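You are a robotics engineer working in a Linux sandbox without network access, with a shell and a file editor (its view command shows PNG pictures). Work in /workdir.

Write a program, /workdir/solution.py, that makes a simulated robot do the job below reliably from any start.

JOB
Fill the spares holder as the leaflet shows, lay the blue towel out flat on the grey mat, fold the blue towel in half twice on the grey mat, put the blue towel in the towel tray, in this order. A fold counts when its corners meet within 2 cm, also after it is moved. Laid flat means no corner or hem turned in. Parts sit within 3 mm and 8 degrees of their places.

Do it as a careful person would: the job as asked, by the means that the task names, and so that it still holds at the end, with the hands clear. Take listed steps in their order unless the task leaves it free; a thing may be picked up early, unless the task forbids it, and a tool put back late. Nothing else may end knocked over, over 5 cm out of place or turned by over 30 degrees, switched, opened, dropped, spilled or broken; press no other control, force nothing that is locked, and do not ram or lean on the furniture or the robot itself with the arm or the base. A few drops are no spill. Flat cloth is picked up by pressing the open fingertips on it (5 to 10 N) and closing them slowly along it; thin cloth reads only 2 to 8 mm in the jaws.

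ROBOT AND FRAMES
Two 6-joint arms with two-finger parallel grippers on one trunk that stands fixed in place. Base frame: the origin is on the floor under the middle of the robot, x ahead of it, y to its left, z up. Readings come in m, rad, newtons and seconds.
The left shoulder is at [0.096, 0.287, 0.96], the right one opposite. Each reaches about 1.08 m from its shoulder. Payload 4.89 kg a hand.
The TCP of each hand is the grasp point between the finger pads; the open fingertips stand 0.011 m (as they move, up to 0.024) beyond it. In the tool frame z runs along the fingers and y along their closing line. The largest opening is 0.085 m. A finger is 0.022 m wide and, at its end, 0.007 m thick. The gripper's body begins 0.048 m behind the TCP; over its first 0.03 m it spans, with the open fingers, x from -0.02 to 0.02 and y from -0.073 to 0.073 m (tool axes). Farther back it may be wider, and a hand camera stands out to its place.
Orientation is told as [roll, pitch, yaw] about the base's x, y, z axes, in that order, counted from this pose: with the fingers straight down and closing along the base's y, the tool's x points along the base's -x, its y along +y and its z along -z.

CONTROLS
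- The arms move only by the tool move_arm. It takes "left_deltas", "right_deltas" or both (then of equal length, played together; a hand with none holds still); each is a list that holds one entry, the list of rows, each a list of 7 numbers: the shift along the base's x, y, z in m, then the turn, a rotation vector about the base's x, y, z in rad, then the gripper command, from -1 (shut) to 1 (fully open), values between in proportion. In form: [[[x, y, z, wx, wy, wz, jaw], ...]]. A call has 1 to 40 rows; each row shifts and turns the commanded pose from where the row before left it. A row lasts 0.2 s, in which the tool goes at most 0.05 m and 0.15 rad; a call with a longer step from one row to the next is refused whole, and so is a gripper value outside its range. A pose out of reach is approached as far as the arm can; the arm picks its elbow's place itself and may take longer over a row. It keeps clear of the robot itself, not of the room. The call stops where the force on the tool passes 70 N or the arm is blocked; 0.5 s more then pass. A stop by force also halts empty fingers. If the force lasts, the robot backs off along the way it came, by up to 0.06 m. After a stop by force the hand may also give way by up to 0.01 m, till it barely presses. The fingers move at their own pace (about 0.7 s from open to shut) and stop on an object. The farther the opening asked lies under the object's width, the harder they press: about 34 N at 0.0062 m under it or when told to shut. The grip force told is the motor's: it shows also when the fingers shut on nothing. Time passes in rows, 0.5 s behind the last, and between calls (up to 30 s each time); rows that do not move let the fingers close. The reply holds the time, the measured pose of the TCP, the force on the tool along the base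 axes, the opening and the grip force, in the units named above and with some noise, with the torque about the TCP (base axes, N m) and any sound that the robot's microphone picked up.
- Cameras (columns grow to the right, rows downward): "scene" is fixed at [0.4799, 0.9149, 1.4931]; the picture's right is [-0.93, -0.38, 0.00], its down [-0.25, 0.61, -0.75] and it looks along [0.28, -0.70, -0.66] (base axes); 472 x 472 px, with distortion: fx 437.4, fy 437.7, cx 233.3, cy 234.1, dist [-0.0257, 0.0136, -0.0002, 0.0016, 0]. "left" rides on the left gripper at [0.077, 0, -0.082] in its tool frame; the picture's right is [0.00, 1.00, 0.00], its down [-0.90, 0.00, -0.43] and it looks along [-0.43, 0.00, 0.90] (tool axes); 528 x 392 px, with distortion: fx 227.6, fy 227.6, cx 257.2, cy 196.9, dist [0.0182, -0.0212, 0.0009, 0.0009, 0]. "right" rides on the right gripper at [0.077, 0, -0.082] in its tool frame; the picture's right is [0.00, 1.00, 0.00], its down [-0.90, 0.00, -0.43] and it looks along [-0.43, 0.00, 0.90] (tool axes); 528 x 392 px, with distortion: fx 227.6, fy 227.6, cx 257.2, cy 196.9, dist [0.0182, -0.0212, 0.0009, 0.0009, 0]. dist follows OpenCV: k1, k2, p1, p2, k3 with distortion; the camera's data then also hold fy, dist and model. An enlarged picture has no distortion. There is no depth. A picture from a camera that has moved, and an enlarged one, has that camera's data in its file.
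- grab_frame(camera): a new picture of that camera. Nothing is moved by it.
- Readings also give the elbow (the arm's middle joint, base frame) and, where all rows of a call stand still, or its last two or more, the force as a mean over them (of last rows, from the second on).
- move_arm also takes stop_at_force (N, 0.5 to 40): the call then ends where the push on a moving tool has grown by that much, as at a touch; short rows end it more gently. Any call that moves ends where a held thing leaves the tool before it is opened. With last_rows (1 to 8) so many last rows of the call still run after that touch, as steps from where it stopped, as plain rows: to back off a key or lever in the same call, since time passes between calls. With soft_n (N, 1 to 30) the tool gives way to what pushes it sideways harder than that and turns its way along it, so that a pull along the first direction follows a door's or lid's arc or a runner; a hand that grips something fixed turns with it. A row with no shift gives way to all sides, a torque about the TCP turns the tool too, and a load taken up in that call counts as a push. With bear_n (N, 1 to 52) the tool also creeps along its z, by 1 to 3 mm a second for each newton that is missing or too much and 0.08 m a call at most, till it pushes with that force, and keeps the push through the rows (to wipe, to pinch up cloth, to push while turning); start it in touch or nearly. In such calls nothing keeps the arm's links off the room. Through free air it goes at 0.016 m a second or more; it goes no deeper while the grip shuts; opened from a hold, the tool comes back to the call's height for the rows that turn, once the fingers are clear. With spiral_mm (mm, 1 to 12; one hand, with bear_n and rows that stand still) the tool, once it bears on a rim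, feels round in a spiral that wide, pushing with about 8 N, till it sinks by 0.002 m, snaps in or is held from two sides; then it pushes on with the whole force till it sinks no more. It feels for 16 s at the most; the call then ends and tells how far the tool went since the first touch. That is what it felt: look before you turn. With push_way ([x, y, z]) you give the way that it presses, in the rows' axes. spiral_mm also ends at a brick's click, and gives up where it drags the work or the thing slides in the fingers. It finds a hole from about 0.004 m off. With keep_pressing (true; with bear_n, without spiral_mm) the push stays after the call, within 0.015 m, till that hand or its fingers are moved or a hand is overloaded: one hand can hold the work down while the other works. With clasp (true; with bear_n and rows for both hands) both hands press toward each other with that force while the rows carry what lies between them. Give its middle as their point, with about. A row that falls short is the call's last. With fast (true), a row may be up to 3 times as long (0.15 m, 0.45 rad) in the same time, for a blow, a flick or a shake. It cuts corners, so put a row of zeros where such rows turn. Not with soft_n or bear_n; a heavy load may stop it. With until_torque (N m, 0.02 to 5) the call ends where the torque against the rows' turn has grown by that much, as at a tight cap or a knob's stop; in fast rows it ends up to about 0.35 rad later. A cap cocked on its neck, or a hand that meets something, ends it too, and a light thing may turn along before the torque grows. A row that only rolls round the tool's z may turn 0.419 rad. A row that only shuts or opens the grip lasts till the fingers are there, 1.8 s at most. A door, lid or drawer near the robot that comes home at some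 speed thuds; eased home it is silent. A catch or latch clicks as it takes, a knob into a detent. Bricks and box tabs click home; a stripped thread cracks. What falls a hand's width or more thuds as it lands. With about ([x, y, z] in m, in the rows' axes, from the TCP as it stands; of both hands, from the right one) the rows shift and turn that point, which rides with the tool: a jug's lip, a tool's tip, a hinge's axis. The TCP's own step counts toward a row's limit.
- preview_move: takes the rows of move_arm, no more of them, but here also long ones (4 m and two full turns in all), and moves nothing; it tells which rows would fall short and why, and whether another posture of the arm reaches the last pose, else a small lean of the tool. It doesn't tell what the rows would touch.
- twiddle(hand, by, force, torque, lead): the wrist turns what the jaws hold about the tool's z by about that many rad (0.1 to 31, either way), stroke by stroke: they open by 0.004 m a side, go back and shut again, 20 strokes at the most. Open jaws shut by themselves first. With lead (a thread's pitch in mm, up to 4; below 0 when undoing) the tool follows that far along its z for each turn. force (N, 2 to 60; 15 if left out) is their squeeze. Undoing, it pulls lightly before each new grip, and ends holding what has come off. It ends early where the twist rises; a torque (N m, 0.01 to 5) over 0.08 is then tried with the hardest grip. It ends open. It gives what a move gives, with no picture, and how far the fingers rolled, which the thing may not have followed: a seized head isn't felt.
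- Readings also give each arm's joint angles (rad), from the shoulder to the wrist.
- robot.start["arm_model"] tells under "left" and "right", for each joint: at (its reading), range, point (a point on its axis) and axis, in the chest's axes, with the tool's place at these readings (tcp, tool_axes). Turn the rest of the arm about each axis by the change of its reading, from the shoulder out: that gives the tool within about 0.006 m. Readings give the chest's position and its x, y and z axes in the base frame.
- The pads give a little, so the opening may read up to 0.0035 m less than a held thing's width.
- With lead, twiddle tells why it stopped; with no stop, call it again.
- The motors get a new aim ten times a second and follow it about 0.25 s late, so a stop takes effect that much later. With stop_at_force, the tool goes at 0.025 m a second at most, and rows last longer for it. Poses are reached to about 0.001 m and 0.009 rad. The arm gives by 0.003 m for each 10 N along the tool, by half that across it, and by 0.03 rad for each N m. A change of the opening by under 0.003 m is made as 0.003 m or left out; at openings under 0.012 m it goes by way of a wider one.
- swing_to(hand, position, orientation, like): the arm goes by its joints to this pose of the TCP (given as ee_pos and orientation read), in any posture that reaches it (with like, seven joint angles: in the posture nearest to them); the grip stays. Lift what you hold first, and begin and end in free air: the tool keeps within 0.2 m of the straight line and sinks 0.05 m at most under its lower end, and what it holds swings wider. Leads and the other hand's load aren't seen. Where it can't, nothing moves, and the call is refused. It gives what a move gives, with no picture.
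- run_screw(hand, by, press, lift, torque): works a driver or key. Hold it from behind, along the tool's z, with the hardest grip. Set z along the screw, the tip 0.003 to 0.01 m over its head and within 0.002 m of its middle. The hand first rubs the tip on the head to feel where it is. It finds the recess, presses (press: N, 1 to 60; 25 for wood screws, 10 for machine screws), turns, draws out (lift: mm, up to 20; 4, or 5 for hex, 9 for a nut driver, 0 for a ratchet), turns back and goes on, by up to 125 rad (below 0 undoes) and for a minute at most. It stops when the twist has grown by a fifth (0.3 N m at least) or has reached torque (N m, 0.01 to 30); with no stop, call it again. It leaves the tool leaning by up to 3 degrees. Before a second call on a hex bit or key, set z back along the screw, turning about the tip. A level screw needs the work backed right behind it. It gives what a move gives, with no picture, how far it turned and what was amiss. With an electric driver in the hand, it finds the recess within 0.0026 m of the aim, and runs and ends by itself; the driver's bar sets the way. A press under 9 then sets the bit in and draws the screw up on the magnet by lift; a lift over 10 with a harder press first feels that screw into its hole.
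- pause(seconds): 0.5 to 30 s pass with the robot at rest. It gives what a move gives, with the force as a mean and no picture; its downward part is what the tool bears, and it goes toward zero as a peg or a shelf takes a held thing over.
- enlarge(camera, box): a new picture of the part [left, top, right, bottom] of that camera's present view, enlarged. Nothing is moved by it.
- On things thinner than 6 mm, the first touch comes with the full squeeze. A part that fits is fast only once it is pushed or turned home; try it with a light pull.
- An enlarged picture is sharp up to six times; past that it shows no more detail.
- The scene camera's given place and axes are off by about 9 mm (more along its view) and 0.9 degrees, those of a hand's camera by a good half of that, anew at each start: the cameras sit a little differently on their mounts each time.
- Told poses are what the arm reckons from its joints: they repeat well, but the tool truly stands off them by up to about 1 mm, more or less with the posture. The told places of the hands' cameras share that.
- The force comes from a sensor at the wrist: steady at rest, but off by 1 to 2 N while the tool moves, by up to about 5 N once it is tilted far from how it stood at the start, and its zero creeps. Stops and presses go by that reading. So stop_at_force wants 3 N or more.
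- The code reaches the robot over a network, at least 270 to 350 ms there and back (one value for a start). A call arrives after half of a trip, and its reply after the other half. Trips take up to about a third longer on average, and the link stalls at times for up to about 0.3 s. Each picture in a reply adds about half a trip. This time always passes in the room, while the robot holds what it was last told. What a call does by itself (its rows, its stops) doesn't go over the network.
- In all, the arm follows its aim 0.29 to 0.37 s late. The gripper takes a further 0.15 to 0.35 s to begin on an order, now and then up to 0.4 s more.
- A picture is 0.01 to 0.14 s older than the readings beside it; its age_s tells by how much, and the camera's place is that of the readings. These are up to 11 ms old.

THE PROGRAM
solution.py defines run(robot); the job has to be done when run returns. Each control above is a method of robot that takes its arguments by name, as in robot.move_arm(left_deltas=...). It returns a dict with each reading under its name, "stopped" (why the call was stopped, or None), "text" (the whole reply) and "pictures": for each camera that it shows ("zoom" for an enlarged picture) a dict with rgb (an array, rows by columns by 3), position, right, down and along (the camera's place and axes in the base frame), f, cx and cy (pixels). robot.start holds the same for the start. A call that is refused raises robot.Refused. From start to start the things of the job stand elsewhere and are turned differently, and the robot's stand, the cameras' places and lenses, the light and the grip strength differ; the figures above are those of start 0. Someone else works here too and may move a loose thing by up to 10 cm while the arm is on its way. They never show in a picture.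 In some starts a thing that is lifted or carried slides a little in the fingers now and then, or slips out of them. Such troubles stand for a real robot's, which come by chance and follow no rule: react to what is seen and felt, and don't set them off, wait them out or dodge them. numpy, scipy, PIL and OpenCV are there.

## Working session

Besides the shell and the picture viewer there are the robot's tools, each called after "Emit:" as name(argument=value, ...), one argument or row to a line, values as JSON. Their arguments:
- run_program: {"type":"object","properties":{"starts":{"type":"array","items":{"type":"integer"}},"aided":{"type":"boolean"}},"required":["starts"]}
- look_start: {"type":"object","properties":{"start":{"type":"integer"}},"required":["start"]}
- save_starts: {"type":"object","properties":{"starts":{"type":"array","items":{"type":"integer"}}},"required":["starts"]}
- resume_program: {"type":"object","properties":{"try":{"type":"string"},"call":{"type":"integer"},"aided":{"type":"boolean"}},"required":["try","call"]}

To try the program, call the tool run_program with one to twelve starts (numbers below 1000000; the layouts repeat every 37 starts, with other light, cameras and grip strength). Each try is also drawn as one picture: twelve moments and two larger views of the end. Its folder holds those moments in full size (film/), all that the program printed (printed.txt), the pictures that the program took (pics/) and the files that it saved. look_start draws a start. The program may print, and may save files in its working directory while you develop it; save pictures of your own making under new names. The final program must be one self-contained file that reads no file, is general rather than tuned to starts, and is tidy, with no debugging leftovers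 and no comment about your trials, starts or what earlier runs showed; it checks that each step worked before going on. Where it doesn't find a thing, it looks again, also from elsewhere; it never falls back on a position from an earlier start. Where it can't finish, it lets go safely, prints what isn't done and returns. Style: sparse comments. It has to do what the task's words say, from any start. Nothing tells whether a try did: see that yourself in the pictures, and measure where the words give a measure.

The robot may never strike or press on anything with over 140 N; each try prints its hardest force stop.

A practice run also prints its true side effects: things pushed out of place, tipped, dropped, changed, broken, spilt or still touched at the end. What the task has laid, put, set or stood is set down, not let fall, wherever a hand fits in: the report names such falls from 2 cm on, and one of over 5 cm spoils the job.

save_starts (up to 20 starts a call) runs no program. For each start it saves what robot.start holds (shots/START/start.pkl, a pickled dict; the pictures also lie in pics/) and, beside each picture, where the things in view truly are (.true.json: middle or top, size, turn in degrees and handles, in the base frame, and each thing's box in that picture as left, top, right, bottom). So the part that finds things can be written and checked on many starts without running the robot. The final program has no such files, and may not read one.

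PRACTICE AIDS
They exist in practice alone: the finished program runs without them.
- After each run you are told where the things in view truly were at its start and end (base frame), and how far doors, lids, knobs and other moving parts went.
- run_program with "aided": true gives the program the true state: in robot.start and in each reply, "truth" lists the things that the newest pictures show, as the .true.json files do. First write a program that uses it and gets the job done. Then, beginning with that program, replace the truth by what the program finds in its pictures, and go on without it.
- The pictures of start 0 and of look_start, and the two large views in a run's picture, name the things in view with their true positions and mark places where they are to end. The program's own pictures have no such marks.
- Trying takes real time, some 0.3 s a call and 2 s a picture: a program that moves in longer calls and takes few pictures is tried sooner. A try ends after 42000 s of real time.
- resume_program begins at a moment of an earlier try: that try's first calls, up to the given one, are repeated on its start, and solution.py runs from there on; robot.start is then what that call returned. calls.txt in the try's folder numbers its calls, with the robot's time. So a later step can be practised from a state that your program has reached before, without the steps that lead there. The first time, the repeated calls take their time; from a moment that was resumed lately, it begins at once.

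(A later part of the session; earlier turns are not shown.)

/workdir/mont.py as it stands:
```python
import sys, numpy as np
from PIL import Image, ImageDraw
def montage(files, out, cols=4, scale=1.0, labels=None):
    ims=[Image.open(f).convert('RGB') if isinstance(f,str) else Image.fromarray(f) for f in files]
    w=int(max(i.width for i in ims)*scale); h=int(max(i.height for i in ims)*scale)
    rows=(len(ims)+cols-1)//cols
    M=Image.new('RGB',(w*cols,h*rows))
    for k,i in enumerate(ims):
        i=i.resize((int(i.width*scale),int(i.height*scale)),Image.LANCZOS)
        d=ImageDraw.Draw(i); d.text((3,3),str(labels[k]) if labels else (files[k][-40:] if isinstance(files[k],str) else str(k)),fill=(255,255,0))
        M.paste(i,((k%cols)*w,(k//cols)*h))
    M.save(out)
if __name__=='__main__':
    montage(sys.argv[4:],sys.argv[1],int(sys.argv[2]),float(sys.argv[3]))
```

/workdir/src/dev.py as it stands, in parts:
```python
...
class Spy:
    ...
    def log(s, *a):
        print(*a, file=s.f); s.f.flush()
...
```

Emit:
run_program(
  starts=[0,2,3,4,5,6,7,8],
  aided=true,
)

```text
start 0: the program ran to its end; ended at 321 s after 104 calls; force stops 0; side effects: none; picture: runs/011_start0/film.png
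truly, at the start (base frame, m): wide torch cup middle [0.666, 0.402, 0.764], turned 11.0 degrees; wide torch cup middle [0.659, 0.323, 0.764], turned 62.0 degrees; gas lens middle [0.743, 0.4, 0.762], turned 86.0 degrees; gas lens middle [0.719, 0.33, 0.762], turned -175.0 degrees; gas lens middle [0.798, 0.434, 0.762], turned 9.0 degrees; small torch cup middle [0.718, 0.489, 0.763], turned -177.0 degrees; small torch cup middle [0.7, 0.529, 0.763], turned 128.0 degrees; small torch cup middle [0.787, 0.355, 0.763], turned -32.0 degrees; torch back cap middle [0.81, 0.651, 0.761], turned -124.0 degrees; torch back cap middle [0.682, 0.608, 0.761], turned 102.0 degrees; blue towel middle [0.715, -0.252, 0.758], its own corners [[0.69, -0.246, 0.741], [0.642, -0.311, 0.773], [0.665, -0.296, 0.772], [0.811, -0.191, 0.741]], 26% lying open; grey mat top [0.821, 0.1, 0.744], turned -90.0 degrees; towel tray top [0.971, -0.245, 0.744], turned -90.0 degrees
truly, at the end (base frame, m): wide torch cup middle [0.666, 0.402, 0.764], turned 11.0 degrees; wide torch cup middle [0.659, 0.323, 0.764], turned 62.0 degrees; gas lens middle [0.743, 0.4, 0.762], turned 86.0 degrees; gas lens middle [0.719, 0.33, 0.762], turned -175.0 degrees; gas lens middle [0.798, 0.434, 0.762], turned 9.0 degrees; small torch cup middle [0.718, 0.489, 0.763], turned -177.0 degrees; small torch cup middle [0.7, 0.529, 0.763], turned 128.0 degrees; small torch cup middle [0.787, 0.355, 0.763], turned -32.0 degrees; torch back cap middle [0.81, 0.651, 0.761], turned -124.0 degrees; torch back cap middle [0.682, 0.608, 0.761], turned 102.0 degrees; blue towel middle [0.802, 0.104, 0.747], its own corners [[0.947, -0.001, 0.748], [0.937, 0.217, 0.745], [0.643, 0.236, 0.745], [0.664, -0.036, 0.75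]], 88% lying open; grey mat top [0.821, 0.1, 0.744], turned -90.0 degrees; towel tray top [0.971, -0.245, 0.744], turned -90.0 degrees; leaflet middle [1.143, 0.279, 0.873], turned -84.0 degrees; towel tray middle [0.971, -0.245, 0.755], turned -90.0 degrees; safety goggles middle [1.196, -0.36, 0.777], turned -78.0 degrees
the towel is not laid flat

start 2: the program ran to its end; ended at 241 s after 79 calls; force stops 0; side effects: none; picture: runs/011_start2/film.png
truly, at the start (base frame, m): wide torch cup middle [0.691, 0.378, 0.764], turned 5.0 degrees; wide torch cup middle [0.74, 0.31, 0.764], turned 121.0 degrees; gas lens middle [0.687, 0.176, 0.762], turned -89.0 degrees; gas lens middle [0.745, 0.41, 0.762], turned 42.0 degrees; gas lens middle [0.811, 0.25, 0.762], turned -147.0 degrees; small torch cup middle [0.686, 0.48, 0.763], turned 91.0 degrees; small torch cup middle [0.704, 0.261, 0.763], turned 88.0 degrees; small torch cup middle [0.786, 0.367, 0.763], turned -111.0 degrees; torch back cap middle [0.65, 0.194, 0.761], turned -32.0 degrees; torch back cap middle [0.757, 0.25, 0.761], turned -45.0 degrees; blue towel middle [0.702, -0.398, 0.757], its own corners [[0.681, -0.404, 0.741], [0.647, -0.457, 0.762], [0.685, -0.388, 0.776], [0.777, -0.312, 0.741]], 26% lying open; grey mat top [0.821, -0.05, 0.744], turned -90.0 degrees; towel tray top [0.973, -0.377, 0.744], turned -89.0 degrees; towel tray middle [0.973, -0.377, 0.755], turned -89.0 degrees
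truly, at the end (base frame, m): wide torch cup middle [0.691, 0.378, 0.764], turned 5.0 degrees; wide torch cup middle [0.74, 0.31, 0.764], turned 121.0 degrees; gas lens middle [0.687, 0.176, 0.762], turned -89.0 degrees; gas lens middle [0.745, 0.41, 0.762], turned 42.0 degrees; gas lens middle [0.811, 0.25, 0.762], turned -147.0 degrees; small torch cup middle [0.686, 0.48, 0.763], turned 91.0 degrees; small torch cup middle [0.704, 0.261, 0.763], turned 88.0 degrees; small torch cup middle [0.786, 0.367, 0.763], turned -111.0 degrees; torch back cap middle [0.65, 0.194, 0.761], turned -32.0 degrees; torch back cap middle [0.757, 0.25, 0.761], turned -45.0 degrees; blue towel middle [0.768, -0.037, 0.747], its own corners [[0.894, 0.095, 0.755], [0.655, 0.074, 0.752], [0.632, -0.183, 0.749], [0.885, -0.177, 0.745]], 89% lying open; grey mat top [0.821, -0.05, 0.744], turned -90.0 degrees; towel tray top [0.973, -0.377, 0.744], turned -89.0 degrees; towel tray middle [0.973, -0.377, 0.755], turned -89.0 degrees
the towel is not laid flat

start 3: the program ran to its end; ended at 316 s after 95 calls; force stops 0; side effects: none; picture: runs/011_start3/film.png
truly, at the start (base frame, m): wide torch cup middle [0.662, 0.274, 0.764], turned -68.0 degrees; wide torch cup middle [0.731, 0.523, 0.764], turned 66.0 degrees; gas lens middle [0.725, 0.305, 0.762], turned 122.0 degrees; gas lens middle [0.61, 0.211, 0.762], turned -109.0 degrees; gas lens middle [0.658, 0.331, 0.762], turned 57.0 degrees; small torch cup middle [0.649, 0.453, 0.763], turned 165.0 degrees; small torch cup middle [0.769, 0.317, 0.763], turned -27.0 degrees; small torch cup middle [0.716, 0.444, 0.763], turned -19.0 degrees; torch back cap middle [0.707, 0.401, 0.761], turned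 -24.0 degrees; torch back cap middle [0.749, 0.372, 0.761], turned 107.0 degrees; blue towel middle [0.718, -0.394, 0.757], its own corners [[0.696, -0.399, 0.741], [0.7, -0.478, 0.745], [0.681, -0.431, 0.778], [0.807, -0.306, 0.741]], 28% lying open; grey mat top [0.821, 0.0, 0.744], turned -90.0 degrees; towel tray top [0.971, -0.345, 0.744], turned -90.0 degrees
truly, at the end (base frame, m): wide torch cup middle [0.662, 0.274, 0.764], turned -68.0 degrees; wide torch cup middle [0.731, 0.523, 0.764], turned 66.0 degrees; gas lens middle [0.725, 0.305, 0.762], turned 122.0 degrees; gas lens middle [0.61, 0.211, 0.762], turned -109.0 degrees; gas lens middle [0.658, 0.331, 0.762], turned 57.0 degrees; small torch cup middle [0.649, 0.453, 0.763], turned 165.0 degrees; small torch cup middle [0.769, 0.317, 0.763], turned -27.0 degrees; small torch cup middle [0.716, 0.444, 0.763], turned -19.0 degrees; torch back cap middle [0.707, 0.401, 0.761], turned -24.0 degrees; torch back cap middle [0.749, 0.372, 0.761], turned 107.0 degrees; blue towel middle [0.763, -0.039, 0.758], its own corners [[0.893, -0.038, 0.766], [0.762, 0.004, 0.745], [0.846, -0.091, 0.76], [0.709, -0.026, 0.746]], 30% lying open; grey mat top [0.821, 0.0, 0.744], turned -90.0 degrees; towel tray top [0.971, -0.345, 0.744], turned -90.0 degrees
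towel: the towel slipped from the right hand
the towel is not laid flat

start 4: the program ran to its end; ended at 391 s after 127 calls; force stops 0; side effects: none; picture: runs/011_start4/film.png
truly, at the start (base frame, m): wide torch cup middle [0.666, 0.243, 0.764], turned 11.0 degrees; wide torch cup middle [0.87, 0.546, 0.764], turned 82.0 degrees; gas lens middle [0.678, 0.339, 0.762], turned -170.0 degrees; gas lens middle [0.681, 0.422, 0.762], turned -151.0 degrees; gas lens middle [0.725, 0.438, 0.762], turned 9.0 degrees; small torch cup middle [0.653, 0.298, 0.763], turned 95.0 degrees; small torch cup middle [0.714, 0.496, 0.763], turned 55.0 degrees; small torch cup middle [0.658, 0.498, 0.763], turned -164.0 degrees; torch back cap middle [0.777, 0.415, 0.761], turned -69.0 degrees; torch back cap middle [0.811, 0.258, 0.761], turned 119.0 degrees; blue towel middle [0.748, -0.35, 0.76], its own corners [[0.714, -0.356, 0.741], [0.72, -0.44, 0.763], [0.685, -0.37, 0.773], [0.824, -0.25, 0.741]], 24% lying open; grey mat top [0.821, 0.0, 0.744], turned -90.0 degrees
truly, at the end (base frame, m): wide torch cup middle [0.666, 0.243, 0.764], turned 11.0 degrees; wide torch cup middle [0.87, 0.546, 0.764], turned 82.0 degrees; gas lens middle [0.678, 0.339, 0.762], turned -170.0 degrees; gas lens middle [0.681, 0.422, 0.762], turned -151.0 degrees; gas lens middle [0.725, 0.438, 0.762], turned 9.0 degrees; small torch cup middle [0.653, 0.298, 0.763], turned 95.0 degrees; small torch cup middle [0.714, 0.496, 0.763], turned 55.0 degrees; small torch cup middle [0.658, 0.498, 0.763], turned -164.0 degrees; torch back cap middle [0.777, 0.415, 0.761], turned -69.0 degrees; torch back cap middle [0.811, 0.258, 0.761], turned 119.0 degrees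; blue towel middle [0.827, 0.017, 0.749], its own corners [[0.967, -0.135, 0.748], [0.96, 0.106, 0.745], [0.732, 0.129, 0.745], [0.655, -0.088, 0.745]], 86% lying open; grey mat top [0.821, 0.0, 0.744], turned -90.0 degrees; towel tray top [0.971, -0.345, 0.744], turned -90.0 degrees; towel tray middle [0.971, -0.345, 0.755], turned -90.0 degrees; leaflet middle [1.153, 0.293, 0.873], turned -83.0 degrees; safety goggles middle [1.196, -0.46, 0.777], turned -78.0 degrees
the towel is not laid flat

start 5: the program ran to its end; ended at 126 s after 46 calls; force stops 0; side effects: none; picture: runs/011_start5/film.png
truly, at the start (base frame, m): wide torch cup middle [0.688, 0.378, 0.764], turned -140.0 degrees; wide torch cup middle [0.77, 0.372, 0.764], turned -141.0 degrees; gas lens middle [0.695, 0.294, 0.762], turned -126.0 degrees; gas lens middle [0.76, 0.29, 0.762], turned 47.0 degrees; gas lens middle [0.643, 0.293, 0.762], turned -179.0 degrees; small torch cup middle [0.713, 0.425, 0.763], turned -87.0 degrees; small torch cup middle [0.88, 0.569, 0.763], turned -69.0 degrees; small torch cup middle [0.681, 0.492, 0.763], turned 134.0 degrees; torch back cap middle [0.73, 0.52, 0.761], turned 12.0 degrees; torch back cap middle [0.774, 0.54, 0.761], turned 45.0 degrees; blue towel middle [0.727, -0.348, 0.756], its own corners [[0.704, -0.353, 0.741], [0.71, -0.423, 0.752], [0.696, -0.379, 0.766], [0.826, -0.274, 0.741]], 29% lying open; grey mat top [0.821, 0.05, 0.744], turned -90.0 degrees; towel tray top [0.971, -0.295, 0.744], turned -90.0 degrees
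truly, at the end (base frame, m): wide torch cup middle [0.688, 0.378, 0.764], turned -140.0 degrees; wide torch cup middle [0.77, 0.372, 0.764], turned -141.0 degrees; gas lens middle [0.695, 0.294, 0.762], turned -126.0 degrees; gas lens middle [0.76, 0.29, 0.762], turned 47.0 degrees; gas lens middle [0.643, 0.293, 0.762], turned -179.0 degrees; small torch cup middle [0.713, 0.425, 0.763], turned -87.0 degrees; small torch cup middle [0.88, 0.569, 0.763], turned -69.0 degrees; small torch cup middle [0.681, 0.492, 0.763], turned 134.0 degrees; torch back cap middle [0.73, 0.52, 0.761], turned 12.0 degrees; torch back cap middle [0.774, 0.54, 0.761], turned 45.0 degrees; blue towel middle [0.827, 0.071, 0.75], its own corners [[0.945, 0.219, 0.745], [0.741, 0.169, 0.745], [0.72, -0.053, 0.745], [0.916, -0.067, 0.755]], 75% lying open; grey mat top [0.821, 0.05, 0.744], turned -90.0 degrees; towel tray top [0.971, -0.295, 0.744], turned -90.0 degrees
towel: the right hand can't reach the towel
towel: the right hand can't reach the towel
towel: the right hand can't reach the towel
the towel is not laid flat

start 6: the program ran to its end; ended at 324 s after 107 calls; force stops 0; side effects: none; picture: runs/011_start6/film.png
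truly, at the start (base frame, m): wide torch cup middle [0.788, 0.308, 0.764], turned 91.0 degrees; wide torch cup middle [0.718, 0.379, 0.764], turned -155.0 degrees; gas lens middle [0.709, 0.324, 0.762], turned -46.0 degrees; gas lens middle [0.745, 0.456, 0.762], turned 60.0 degrees; gas lens middle [0.653, 0.358, 0.762], turned -138.0 degrees; small torch cup middle [0.661, 0.484, 0.763], turned 116.0 degrees; small torch cup middle [0.91, 0.536, 0.763], turned -67.0 degrees; small torch cup middle [0.744, 0.508, 0.763], turned -62.0 degrees; torch back cap middle [0.765, 0.417, 0.761], turned 82.0 degrees; torch back cap middle [0.828, 0.262, 0.761], turned -165.0 degrees; blue towel middle [0.714, -0.3, 0.757], its own corners [[0.696, -0.297, 0.741], [0.65, -0.346, 0.762], [0.658, -0.325, 0.76], [0.816, -0.24, 0.741]], 24% lying open; grey mat top [0.821, 0.05, 0.744], turned -90.0 degrees; towel tray top [0.971, -0.295, 0.744], turned -90.0 degrees
truly, at the end (base frame, m): wide torch cup middle [0.788, 0.308, 0.764], turned 91.0 degrees; wide torch cup middle [0.718, 0.379, 0.764], turned -155.0 degrees; gas lens middle [0.709, 0.324, 0.762], turned -46.0 degrees; gas lens middle [0.745, 0.456, 0.762], turned 60.0 degrees; gas lens middle [0.653, 0.358, 0.762], turned -138.0 degrees; small torch cup middle [0.661, 0.484, 0.763], turned 116.0 degrees; small torch cup middle [0.91, 0.536, 0.763], turned -67.0 degrees; small torch cup middle [0.744, 0.508, 0.763], turned -62.0 degrees; torch back cap middle [0.765, 0.417, 0.761], turned 82.0 degrees; torch back cap middle [0.828, 0.262, 0.761], turned -165.0 degrees; blue towel middle [0.838, 0.073, 0.755], its own corners [[0.958, -0.079, 0.756], [0.918, 0.161, 0.745], [0.769, 0.183, 0.745], [0.705, -0.029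, 0.752]], 57% lying open; grey mat top [0.821, 0.05, 0.744], turned -90.0 degrees; towel tray top [0.971, -0.295, 0.744], turned -90.0 degrees; leaflet middle [1.15, 0.215, 0.873], turned -82.0 degrees; towel tray middle [0.971, -0.295, 0.755], turned -90.0 degrees; safety goggles middle [1.196, -0.41, 0.777], turned -78.0 degrees
towel: out of reach
the towel is not laid flat

start 7: the program ran to its end; ended at 429 s after 141 calls; force stops 0; side effects: none; picture: runs/011_start7/film.png
truly, at the start (base frame, m): wide torch cup middle [0.728, 0.294, 0.764], turned -89.0 degrees; wide torch cup middle [0.806, 0.317, 0.764], turned 99.0 degrees; gas lens middle [0.72, 0.523, 0.762], turned 103.0 degrees; gas lens middle [0.751, 0.427, 0.762], turned 38.0 degrees; gas lens middle [0.669, 0.302, 0.762], turned -34.0 degrees; small torch cup middle [0.951, 0.441, 0.763], turned 65.0 degrees; small torch cup middle [0.791, 0.407, 0.763], turned 179.0 degrees; small torch cup middle [0.675, 0.231, 0.763], turned -108.0 degrees; torch back cap middle [0.7, 0.479, 0.761], turned 96.0 degrees; torch back cap middle [0.729, 0.368, 0.761], turned 124.0 degrees; blue towel middle [0.71, -0.327, 0.757], its own corners [[0.69, -0.336, 0.741], [0.649, -0.386, 0.767], [0.698, -0.313, 0.778], [0.795, -0.24, 0.741]], 27% lying open; grey mat top [0.821, 0.0, 0.744], turned -90.0 degrees; towel tray top [0.971, -0.345, 0.744], turned -90.0 degrees
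truly, at the end (base frame, m): wide torch cup middle [0.728, 0.294, 0.764], turned -89.0 degrees; wide torch cup middle [0.806, 0.317, 0.764], turned 99.0 degrees; gas lens middle [0.72, 0.523, 0.762], turned 103.0 degrees; gas lens middle [0.751, 0.427, 0.762], turned 38.0 degrees; gas lens middle [0.669, 0.302, 0.762], turned -34.0 degrees; small torch cup middle [0.951, 0.441, 0.763], turned 65.0 degrees; small torch cup middle [0.791, 0.407, 0.763], turned 179.0 degrees; small torch cup middle [0.675, 0.231, 0.763], turned -108.0 degrees; torch back cap middle [0.7, 0.479, 0.761], turned 96.0 degrees; torch back cap middle [0.729, 0.368, 0.761], turned 124.0 degrees; blue towel middle [0.834, 0.01, 0.753], its own corners [[0.959, 0.149, 0.755], [0.731, 0.103, 0.745], [0.748, -0.076, 0.745], [0.946, -0.12, 0.745]], 66% lying open; grey mat top [0.821, 0.0, 0.744], turned -90.0 degrees; towel tray top [0.971, -0.345, 0.744], turned -90.0 degrees; towel tray middle [0.971, -0.345, 0.755], turned -90.0 degrees; leaflet middle [1.132, 0.347, 0.873], turned -83.0 degrees; safety goggles middle [1.196, -0.46, 0.777], turned -78.0 degrees
the towel is not laid flat

start 8: the program ran to its end; ended at 405 s after 129 calls; force stops 0; side effects: none; picture: runs/011_start8/film.png
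truly, at the start (base frame, m): wide torch cup middle [0.668, 0.314, 0.764], turned 2.0 degrees; wide torch cup middle [0.735, 0.473, 0.764], turned -166.0 degrees; gas lens middle [0.837, 0.515, 0.762], turned -136.0 degrees; gas lens middle [0.695, 0.389, 0.762], turned -129.0 degrees; gas lens middle [0.754, 0.272, 0.762], turned 14.0 degrees; small torch cup middle [0.851, 0.206, 0.763], turned 160.0 degrees; small torch cup middle [0.758, 0.397, 0.763], turned -149.0 degrees; small torch cup middle [0.74, 0.517, 0.763], turned -92.0 degrees; torch back cap middle [0.634, 0.241, 0.761], turned -77.0 degrees; torch back cap middle [0.641, 0.416, 0.761], turned 123.0 degrees; blue towel middle [0.725, -0.329, 0.756], its own corners [[0.701, -0.334, 0.741], [0.698, -0.406, 0.758], [0.691, -0.37, 0.768], [0.801, -0.249, 0.741]], 28% lying open; grey mat top [0.821, 0.0, 0.744], turned -90.0 degrees; towel tray top [0.971, -0.345, 0.744], turned -90.0 degrees
truly, at the end (base frame, m): wide torch cup middle [0.668, 0.314, 0.764], turned 2.0 degrees; wide torch cup middle [0.735, 0.473, 0.764], turned -166.0 degrees; gas lens middle [0.837, 0.515, 0.762], turned -136.0 degrees; gas lens middle [0.695, 0.389, 0.762], turned -129.0 degrees; gas lens middle [0.754, 0.272, 0.762], turned 14.0 degrees; small torch cup middle [0.851, 0.206, 0.763], turned 160.0 degrees; small torch cup middle [0.758, 0.397, 0.763], turned -149.0 degrees; small torch cup middle [0.74, 0.517, 0.763], turned -92.0 degrees; torch back cap middle [0.634, 0.241, 0.761], turned -77.0 degrees; torch back cap middle [0.641, 0.416, 0.761], turned 123.0 degrees; blue towel middle [0.83, 0.024, 0.751], its own corners [[0.916, 0.126, 0.745], [0.699, 0.165, 0.763], [0.732, -0.126, 0.745], [0.945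, -0.133, 0.745]], 75% lying open; grey mat top [0.821, 0.0, 0.744], turned -90.0 degrees; towel tray top [0.971, -0.345, 0.744], turned -90.0 degrees; towel tray middle [0.971, -0.345, 0.755], turned -90.0 degrees; leaflet middle [1.117, 0.345, 0.873], turned -91.0 degrees; safety goggles middle [1.196, -0.46, 0.777], turned -78.0 degrees
towel: no corner of the towel was found
towel: no corner of the towel was found
the towel is not laid flat
```

```bash
cd /workdir; for s in 0 2 3 4; do echo == $s; grep '^#' runs/011_start$s/log.txt | cut -c1-130; done; python3 mont.py view/a.png 7 0.5 runs/011_start{0,2,3,4}/d_*.png
```

```text
== 0
# survey 2 share 0.267 truth 0.26 sides [0.121 0.187 0.132 0.166] diag [0.222 0.211] flat False
# pinch 6 right [ 0.645 -0.327] into 1.12 w 0.045 lean 0.0 -> 0.0
# pinch 10 right [ 0.649 -0.318] into 1.12 w 0.06 lean 0.0 -> 0.0028
# survey 14 share 0.316 truth 0.32 sides [0.251 0.038 0.289 0.118] diag [0.272 0.28 ] flat False
# length 14 0.2673
# pinch 19 right [ 0.778 -0.058] into -2.24 w 0.045 lean 0.0 -> 0.0028
# survey 23 share 0.434 truth 0.45 sides [0.26  0.083 0.314 0.12 ] diag [0.326 0.278] flat False
# length 23 0.3214
# pinch 28 right [ 0.753 -0.004] into -1.74 w 0.045 lean 0.0 -> 0.0024
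# survey 32 share 0.492 truth 0.5 sides [0.351 0.027 0.307 0.097] diag [0.307 0.358] flat False
# length 32 0.3652
# pinch 35 left [0.787 0.037] into -1.65 w 0.045 lean 0.0 -> 0.0024
# span 40 0.3747
# survey 44 share 0.430 truth 0.46 sides [0.374 0.229 0.28  0.016] diag [0.366 0.295] flat False
# pinch 47 left [0.79  0.072] into 3.14 w 0.045 lean 0.0 -> 0.0032
# span 49 0.2116
# survey 53 share 0.744 truth 0.75 sides [0.268 0.238 0.265 0.276] diag [0.346 0.392] flat False
# pinch 57 left [0.693 0.219] into 0.2 w 0.04 lean 0.0 -> 0.0028
# pinch 60 right [0.736 0.003] into 0.2 w 0.04 lean 0.0 -> 0.0028
# span 64 0.2311
# survey 68 share 0.934 truth 0.93 sides [0.266 0.26  0.317 0.26 ] diag [0.39  0.389] flat False
# pinch 72 left [0.902 0.22 ] into 3.08 w 0.04 lean 0.0 -> 0.0028
# pinch 75 right [ 0.888 -0.042] into 3.08 w 0.04 lean 0.02 -> 0.0
# pinch 79 right [ 0.883 -0.036] into 3.08 w 0.052 lean 0.02 -> 0.0
# pinch 83 right [ 0.877 -0.029] into 3.08 w 0.065 lean 0.0 -> 0.0036
# span 89 0.2412
# survey 93 share 0.851 truth 0.85 sides [0.286 0.248 0.266 0.276] diag [0.373 0.388] flat False
# pinch 97 left [ 0.949 -0.029] into 1.68 w 0.04 lean 0.5 -> 0.0028
# pinch 100 right [ 0.758 -0.05 ] into 1.68 w 0.04 lean 0.0 -> 0.0036
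# span 102 0.1964
== 2
# survey 2 share 0.246 truth 0.26 sides [0.093 0.147 0.144 0.159] diag [0.203 0.18 ] flat False
# pinch 6 right [ 0.769 -0.337] into -1.98 w 0.045 lean 0.0 -> 0.0029
# survey 10 share 0.419 truth 0.44 sides [0.255 0.135 0.351 0.044] diag [0.287 0.333] flat False
# length 10 0.3599
# pinch 13 left [ 0.815 -0.121] into -2.05 w 0.045 lean 0.22 -> 0.0019
# span 19 0.383
# survey 23 share 0.439 truth 0.48 sides [0.379 0.231 0.222 0.061] diag [0.345 0.281] flat False
# pinch 26 left [ 0.803 -0.06 ] into 3.14 w 0.045 lean 0.0 -> 0.0031
# span 30 0.235
# survey 34 share 0.877 truth 0.88 sides [0.305 0.264 0.273 0.275] diag [0.404 0.385] flat False
# pinch 38 left [0.712 0.083] into -0.02 w 0.04 lean 0.0 -> 0.0024
# pinch 41 right [ 0.708 -0.168] into -0.02 w 0.04 lean 0.0 -> 0.0024
# span 46 0.2317
# survey 50 share 0.826 truth 0.83 sides [0.253 0.258 0.305 0.254] diag [0.383 0.372] flat False
# pinch 54 left [0.885 0.087] into -3.14 w 0.04 lean 0.0 -> 0.0029
# pinch 57 right [ 0.885 -0.166] into -3.14 w 0.04 lean 0.0 -> 0.0024
# span 62 0.2547
# survey 66 share 0.831 truth 0.84 sides [0.288 0.254 0.282 0.273] diag [0.394 0.381] flat False
# pinch 70 left [0.705 0.049] into 0.06 w 0.04 lean 0.0 -> 0.0036
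# pinch 73 right [ 0.718 -0.185] into 0.06 w 0.04 lean 0.0 -> 0.0029
# span 77 0.2357
== 3
# survey 2 share 0.271 truth 0.28 sides [0.165 0.128 0.147 0.132] diag [0.23  0.171] flat False
# pinch 6 right [ 0.801 -0.332] into -2.07 w 0.045 lean 0.0 -> 0.0021
# survey 10 share 0.425 truth 0.44 sides [0.327 0.05  0.31  0.083] diag [0.288 0.359] flat False
# length 10 0.3765
# pinch 13 left [ 0.774 -0.05 ] into -1.6 w 0.045 lean 0.0 -> 0.0023
# span 19 0.3994
# survey 23 share 0.439 truth 0.48 sides [0.378 0.034 0.258 0.24 ] diag [0.283 0.374] flat False
# pinch 26 left [ 0.79  -0.014] into 3.14 w 0.045 lean 0.0 -> 0.0023
# span 30 0.239
# survey 34 share 0.787 truth 0.8 sides [0.255 0.232 0.295 0.271] diag [0.388 0.355] flat False
# pinch 38 right [0.969 0.14 ] into -2.49 w 0.045 lean 0.84 -> 0.0021
# survey 42 share 0.443 truth 0.47 sides [0.361 0.012 0.408 0.082] diag [0.405 0.366] flat False
# length 42 0.4031
# pinch 45 left [ 0.686 -0.026] into -1.48 w 0.045 lean 0.0 -> 0.0028
# span 49 0.4001
# survey 53 share 0.505 truth 0.53 sides [0.406 0.248 0.305 0.003] diag [0.407 0.306] flat False
# pinch 56 left [ 0.801 -0.025] into 3.14 w 0.045 lean 0.0 -> 0.0016
# span 63 0.2723
# survey 67 share 0.888 truth 0.89 sides [0.276 0.274 0.277 0.256] diag [0.368 0.398] flat False
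# pinch 71 left [0.705 0.15 ] into -1.62 w 0.04 lean 0.0 -> 0.0028
# pinch 74 right [0.906 0.139] into -1.62 w 0.04 lean 0.5 -> 0.0005
# pinch 78 right [0.9   0.135] into -1.62 w 0.052 lean 0.54 -> 0.006
# span 80 0.1743
# survey 84 share 0.759 truth 0.77 sides [0.274 0.257 0.211 0.263] diag [0.37  0.337] flat False
# pinch 88 left [0.729 0.104] into -1.57 w 0.04 lean 0.0 -> 0.0028
# pinch 91 right [0.938 0.104] into -1.57 w 0.04 lean 0.5 -> 0.0021
== 4
# survey 2 share 0.259 truth 0.24 sides [0.12  0.209 0.065 0.187] diag [0.226 0.208] flat False
# pinch 6 right [ 0.823 -0.275] into -1.55 w 0.045 lean 0.0 -> 0.0024
# survey 10 share 0.495 truth 0.51 sides [0.264 0.031 0.367 0.166] diag [0.373 0.27 ] flat False
# length 10 0.3733
# pinch 13 left [ 0.756 -0.052] into -1.58 w 0.045 lean 0.0 -> 0.002
# span 18 0.3833
# survey 22 share 0.442 truth 0.48 sides [0.381 0.228 0.209 0.073] diag [0.339 0.279] flat False
# pinch 25 left [ 0.789 -0.019] into 3.14 w 0.045 lean 0.0 -> 0.0024
# span 28 0.221
# survey 32 share 0.746 truth 0.77 sides [0.259 0.247 0.278 0.252] diag [0.36  0.373] flat False
# pinch 36 right [0.735 0.121] into -0.87 w 0.045 lean 0.0 -> 0.002
# survey 40 share 0.530 truth 0.53 sides [0.135 0.253 0.24  0.204] diag [0.231 0.341] flat False
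# length 40 0.3344
# pinch 45 right [ 0.682 -0.096] into -1.34 w 0.045 lean 0.0 -> 0.0024
# survey 49 share 0.539 truth 0.54 sides [0.321 0.112 0.319 0.104] diag [0.298 0.373] flat False
# length 49 0.3677
# pinch 52 left [ 0.811 -0.065] into -1.76 w 0.045 lean 0.0 -> 0.002
# span 57 0.3763
# survey 61 share 0.436 truth 0.48 sides [0.374 0.226 0.277 0.011] diag [0.377 0.281] flat False
# pinch 64 left [ 0.79  -0.023] into 3.14 w 0.045 lean 0.0 -> 0.0024
# span 67 0.2163
# survey 71 share 0.748 truth 0.75 sides [0.273 0.23  0.274 0.258] diag [0.359 0.375] flat False
# pinch 75 right [0.738 0.133] into -0.92 w 0.045 lean 0.0 -> 0.0028
# survey 79 share 0.520 truth 0.55 sides [0.349 0.038 0.273 0.165] diag [0.271 0.368] flat False
# length 79 0.3603
# pinch 82 left [ 0.713 -0.066] into -1.43 w 0.045 lean 0.0 -> 0.002
# span 87 0.3685
# survey 91 share 0.423 truth 0.46 sides [0.377 0.219 0.286 0.008] diag [0.374 0.292] flat False
# pinch 94 left [ 0.771 -0.031] into 3.14 w 0.045 lean 0.0 -> 0.0024
# span 96 0.2124
# survey 100 share 0.637 truth 0.65 sides [0.249 0.205 0.271 0.241] diag [0.352 0.332] flat False
# pinch 104 right [ 0.76  -0.089] into 1.08 w 0.045 lean 0.0 -> 0.0024
# survey 107 share 0.482 truth 0.51 sides [0.317 0.178 0.27  0.147] diag [0.396 0.259] flat False
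# length 107 0.382
# pinch 110 left [ 0.733 -0.043] into -1.68 w 0.045 lean 0.0 -> 0.0032
# span 115 0.3913
# survey 119 share 0.451 truth 0.49 sides [0.396 0.192 0.102 0.249] diag [0.287 0.305] flat False
# pinch 122 left [ 0.765 -0.028] into 3.14 w 0.045 lean 0.0 -> 0.0076
# span 125 0.2259
```

View /workdir/view/a.png

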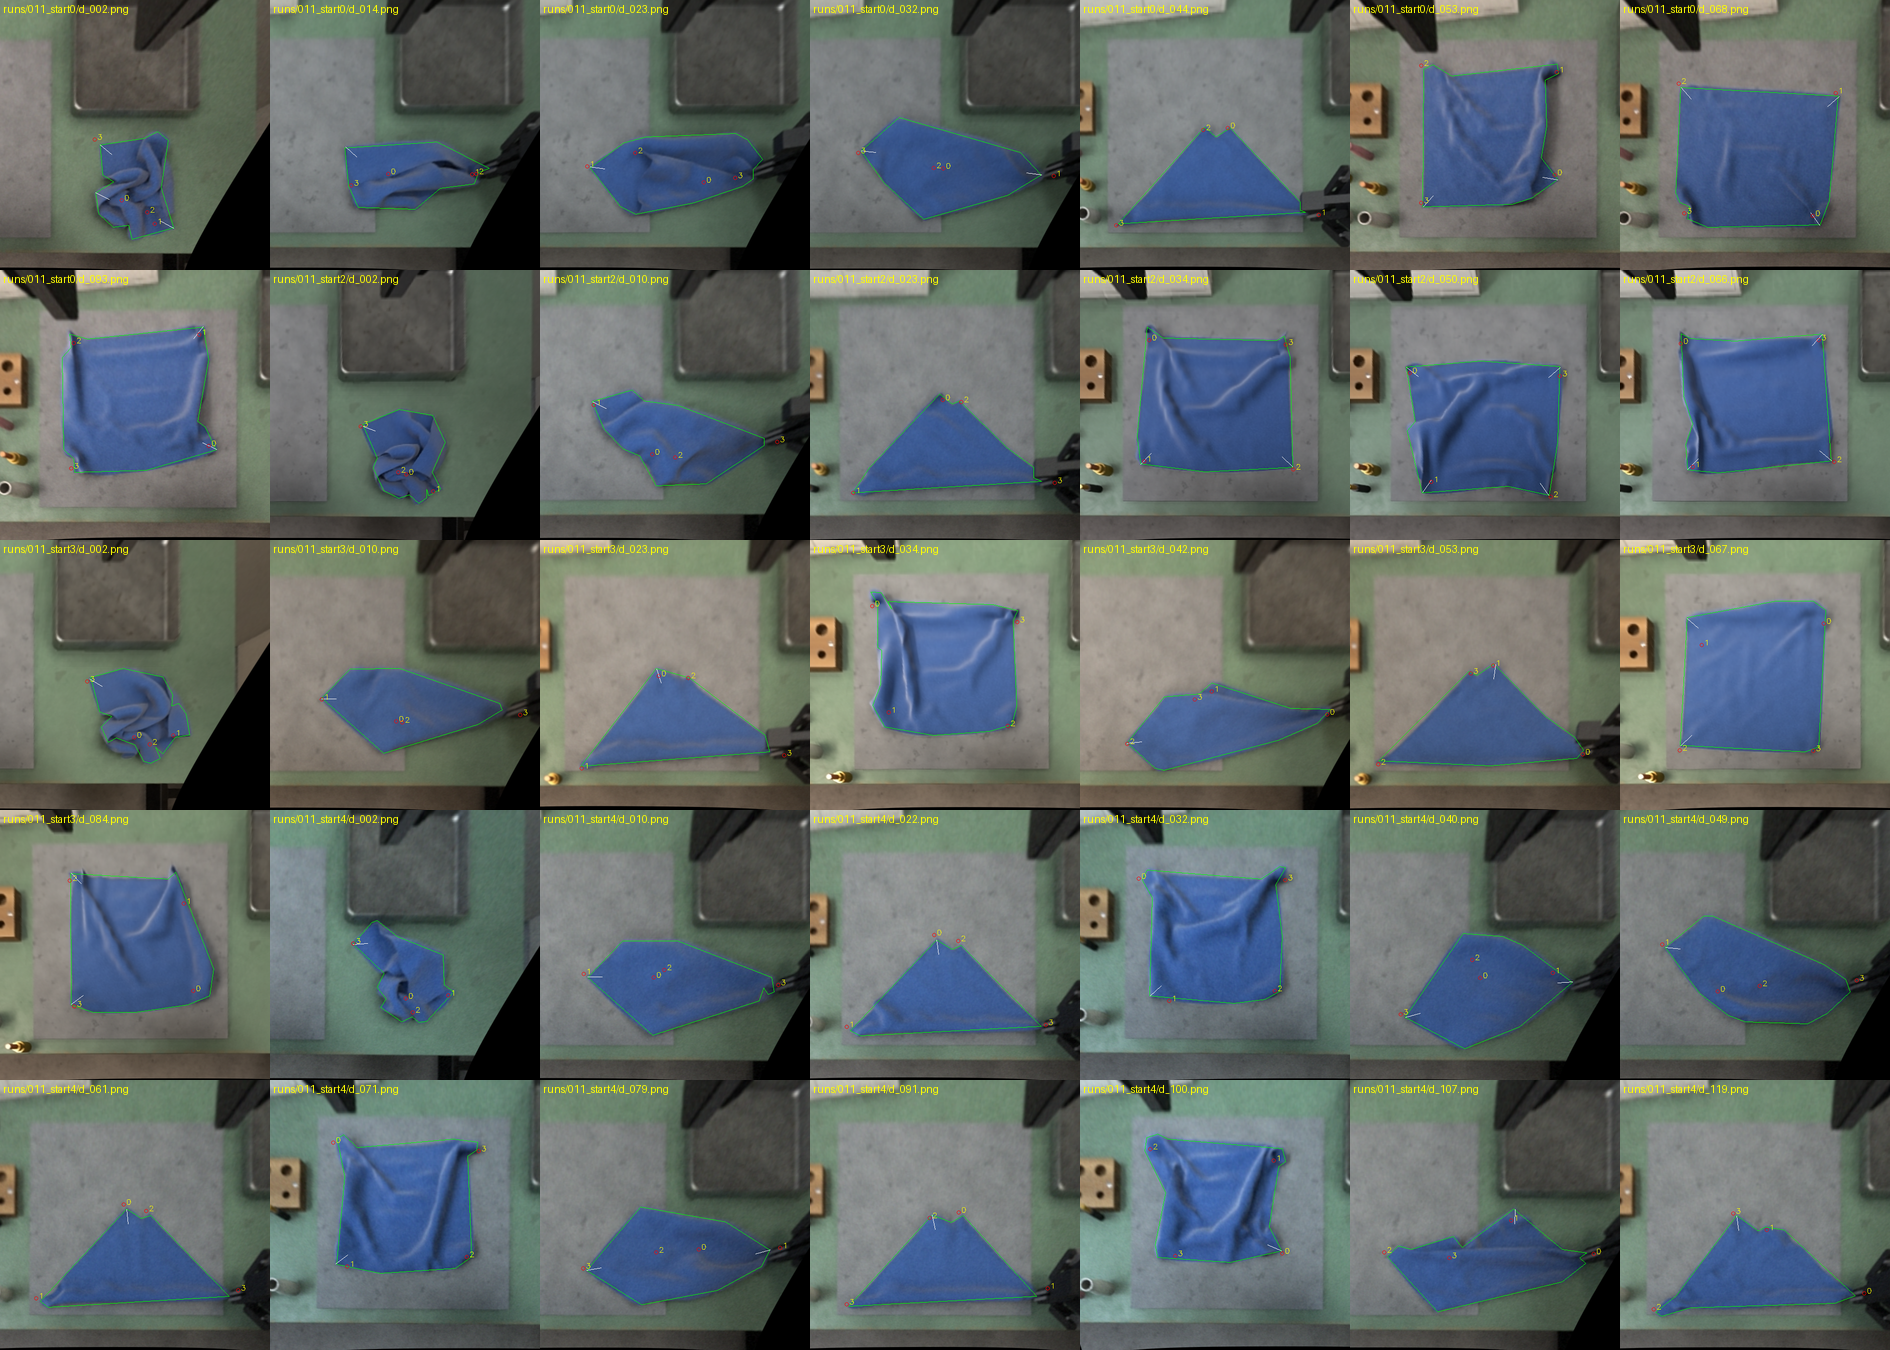

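```bash
cd /workdir && for s in 5 6 7 8; do echo == $s; grep '^# survey' runs/011_start$s/log.txt | cut -c1-130; done | awk '$5>0.6 || /==/' ; python3 - <<'E'
import json,glob,re,numpy as np
t=json.load(open('shots/0/pics/000_scene.true.json'))
for x in (t if isinstance(t,list) else t.get('things',t)):
    if 'towel' in str(x): print(x)
for f in sorted(glob.glob('runs/011_*/log.txt')):
    best=np.zeros(6)
    for l in open(f):
        m=re.search(r'towel (\[\[.*\]\]) open',l)
        if m:
            c=np.array(eval(m.group(1)))
            d=[np.linalg.norm(c[i]-c[j]) for i,j in ((0,1),(1,2),(2,3),(3,0),(0,2),(1,3))]
            best=np.maximum(best,d)
    print(f,best.round(3))
E
python3 mont.py view/a.png 7 0.5 runs/011_start{5,6,7,8}/d_*.png
```

```text
== 5
# survey 33 share 0.754 truth 0.75 sides [0.264 0.233 0.266 0.253] diag [0.372 0.346] flat False
# survey 38 share 0.753 truth 0.75 sides [0.264 0.231 0.268 0.252] diag [0.372 0.346] flat False
# survey 43 share 0.753 truth 0.75 sides [0.268 0.23  0.263 0.252] diag [0.371 0.345] flat False
== 6
# survey 34 share 0.733 truth 0.77 sides [0.23  0.258 0.273 0.263] diag [0.385 0.335] flat False
# survey 81 share 0.638 truth 0.67 sides [0.191 0.269 0.262 0.263] diag [0.338 0.357] flat False
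== 7
# survey 33 share 0.777 truth 0.78 sides [0.248 0.253 0.282 0.278] diag [0.383 0.366] flat False
# survey 63 share 0.633 truth 0.65 sides [0.24  0.246 0.276 0.239] diag [0.374 0.332] flat False
# survey 90 share 0.724 truth 0.71 sides [0.218 0.295 0.266 0.236] diag [0.35  0.365] flat False
== 8
# survey 32 share 0.640 truth 0.65 sides [0.193 0.248 0.271 0.274] diag [0.339 0.354] flat False
{'name': 'blue towel', 'centre': [0.715, -0.252, 0.758], 'corners': [[0.818, -0.275, 0.774], [0.811, -0.191, 0.741], [0.673, -0.175, 0.769], [0.636, -0.308, 0.747]], 'top_z': 0.796, 'own_corners': [[0.69, -0.246, 0.741], [0.642, -0.311, 0.773], [0.665, -0.296, 0.772], [0.811, -0.191, 0.741]], 'lies_open': 0.26, 'box': [259, 163, 324, 179]}
{'name': 'towel tray', 'top': [0.971, -0.245, 0.744], 'size': [0.224, 0.214], 'yaw': -90.0}
runs/011_start0/log.txt [0.254 0.315 0.276 0.296 0.377 0.406]
runs/011_start2/log.txt [0.259 0.299 0.251 0.3   0.388 0.403]
runs/011_start3/log.txt [0.254 0.304 0.267 0.298 0.409 0.406]
runs/011_start4/log.txt [0.258 0.282 0.25  0.307 0.421 0.405]
runs/011_start5/log.txt [0.262 0.29  0.236 0.288 0.353 0.391]
runs/011_start6/log.txt [0.272 0.296 0.257 0.297 0.419 0.388]
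runs/011_start7/log.txt [0.269 0.292 0.258 0.304 0.422 0.4  ]
runs/011_start8/log.txt [0.263 0.284 0.254 0.302 0.328 0.403]
```

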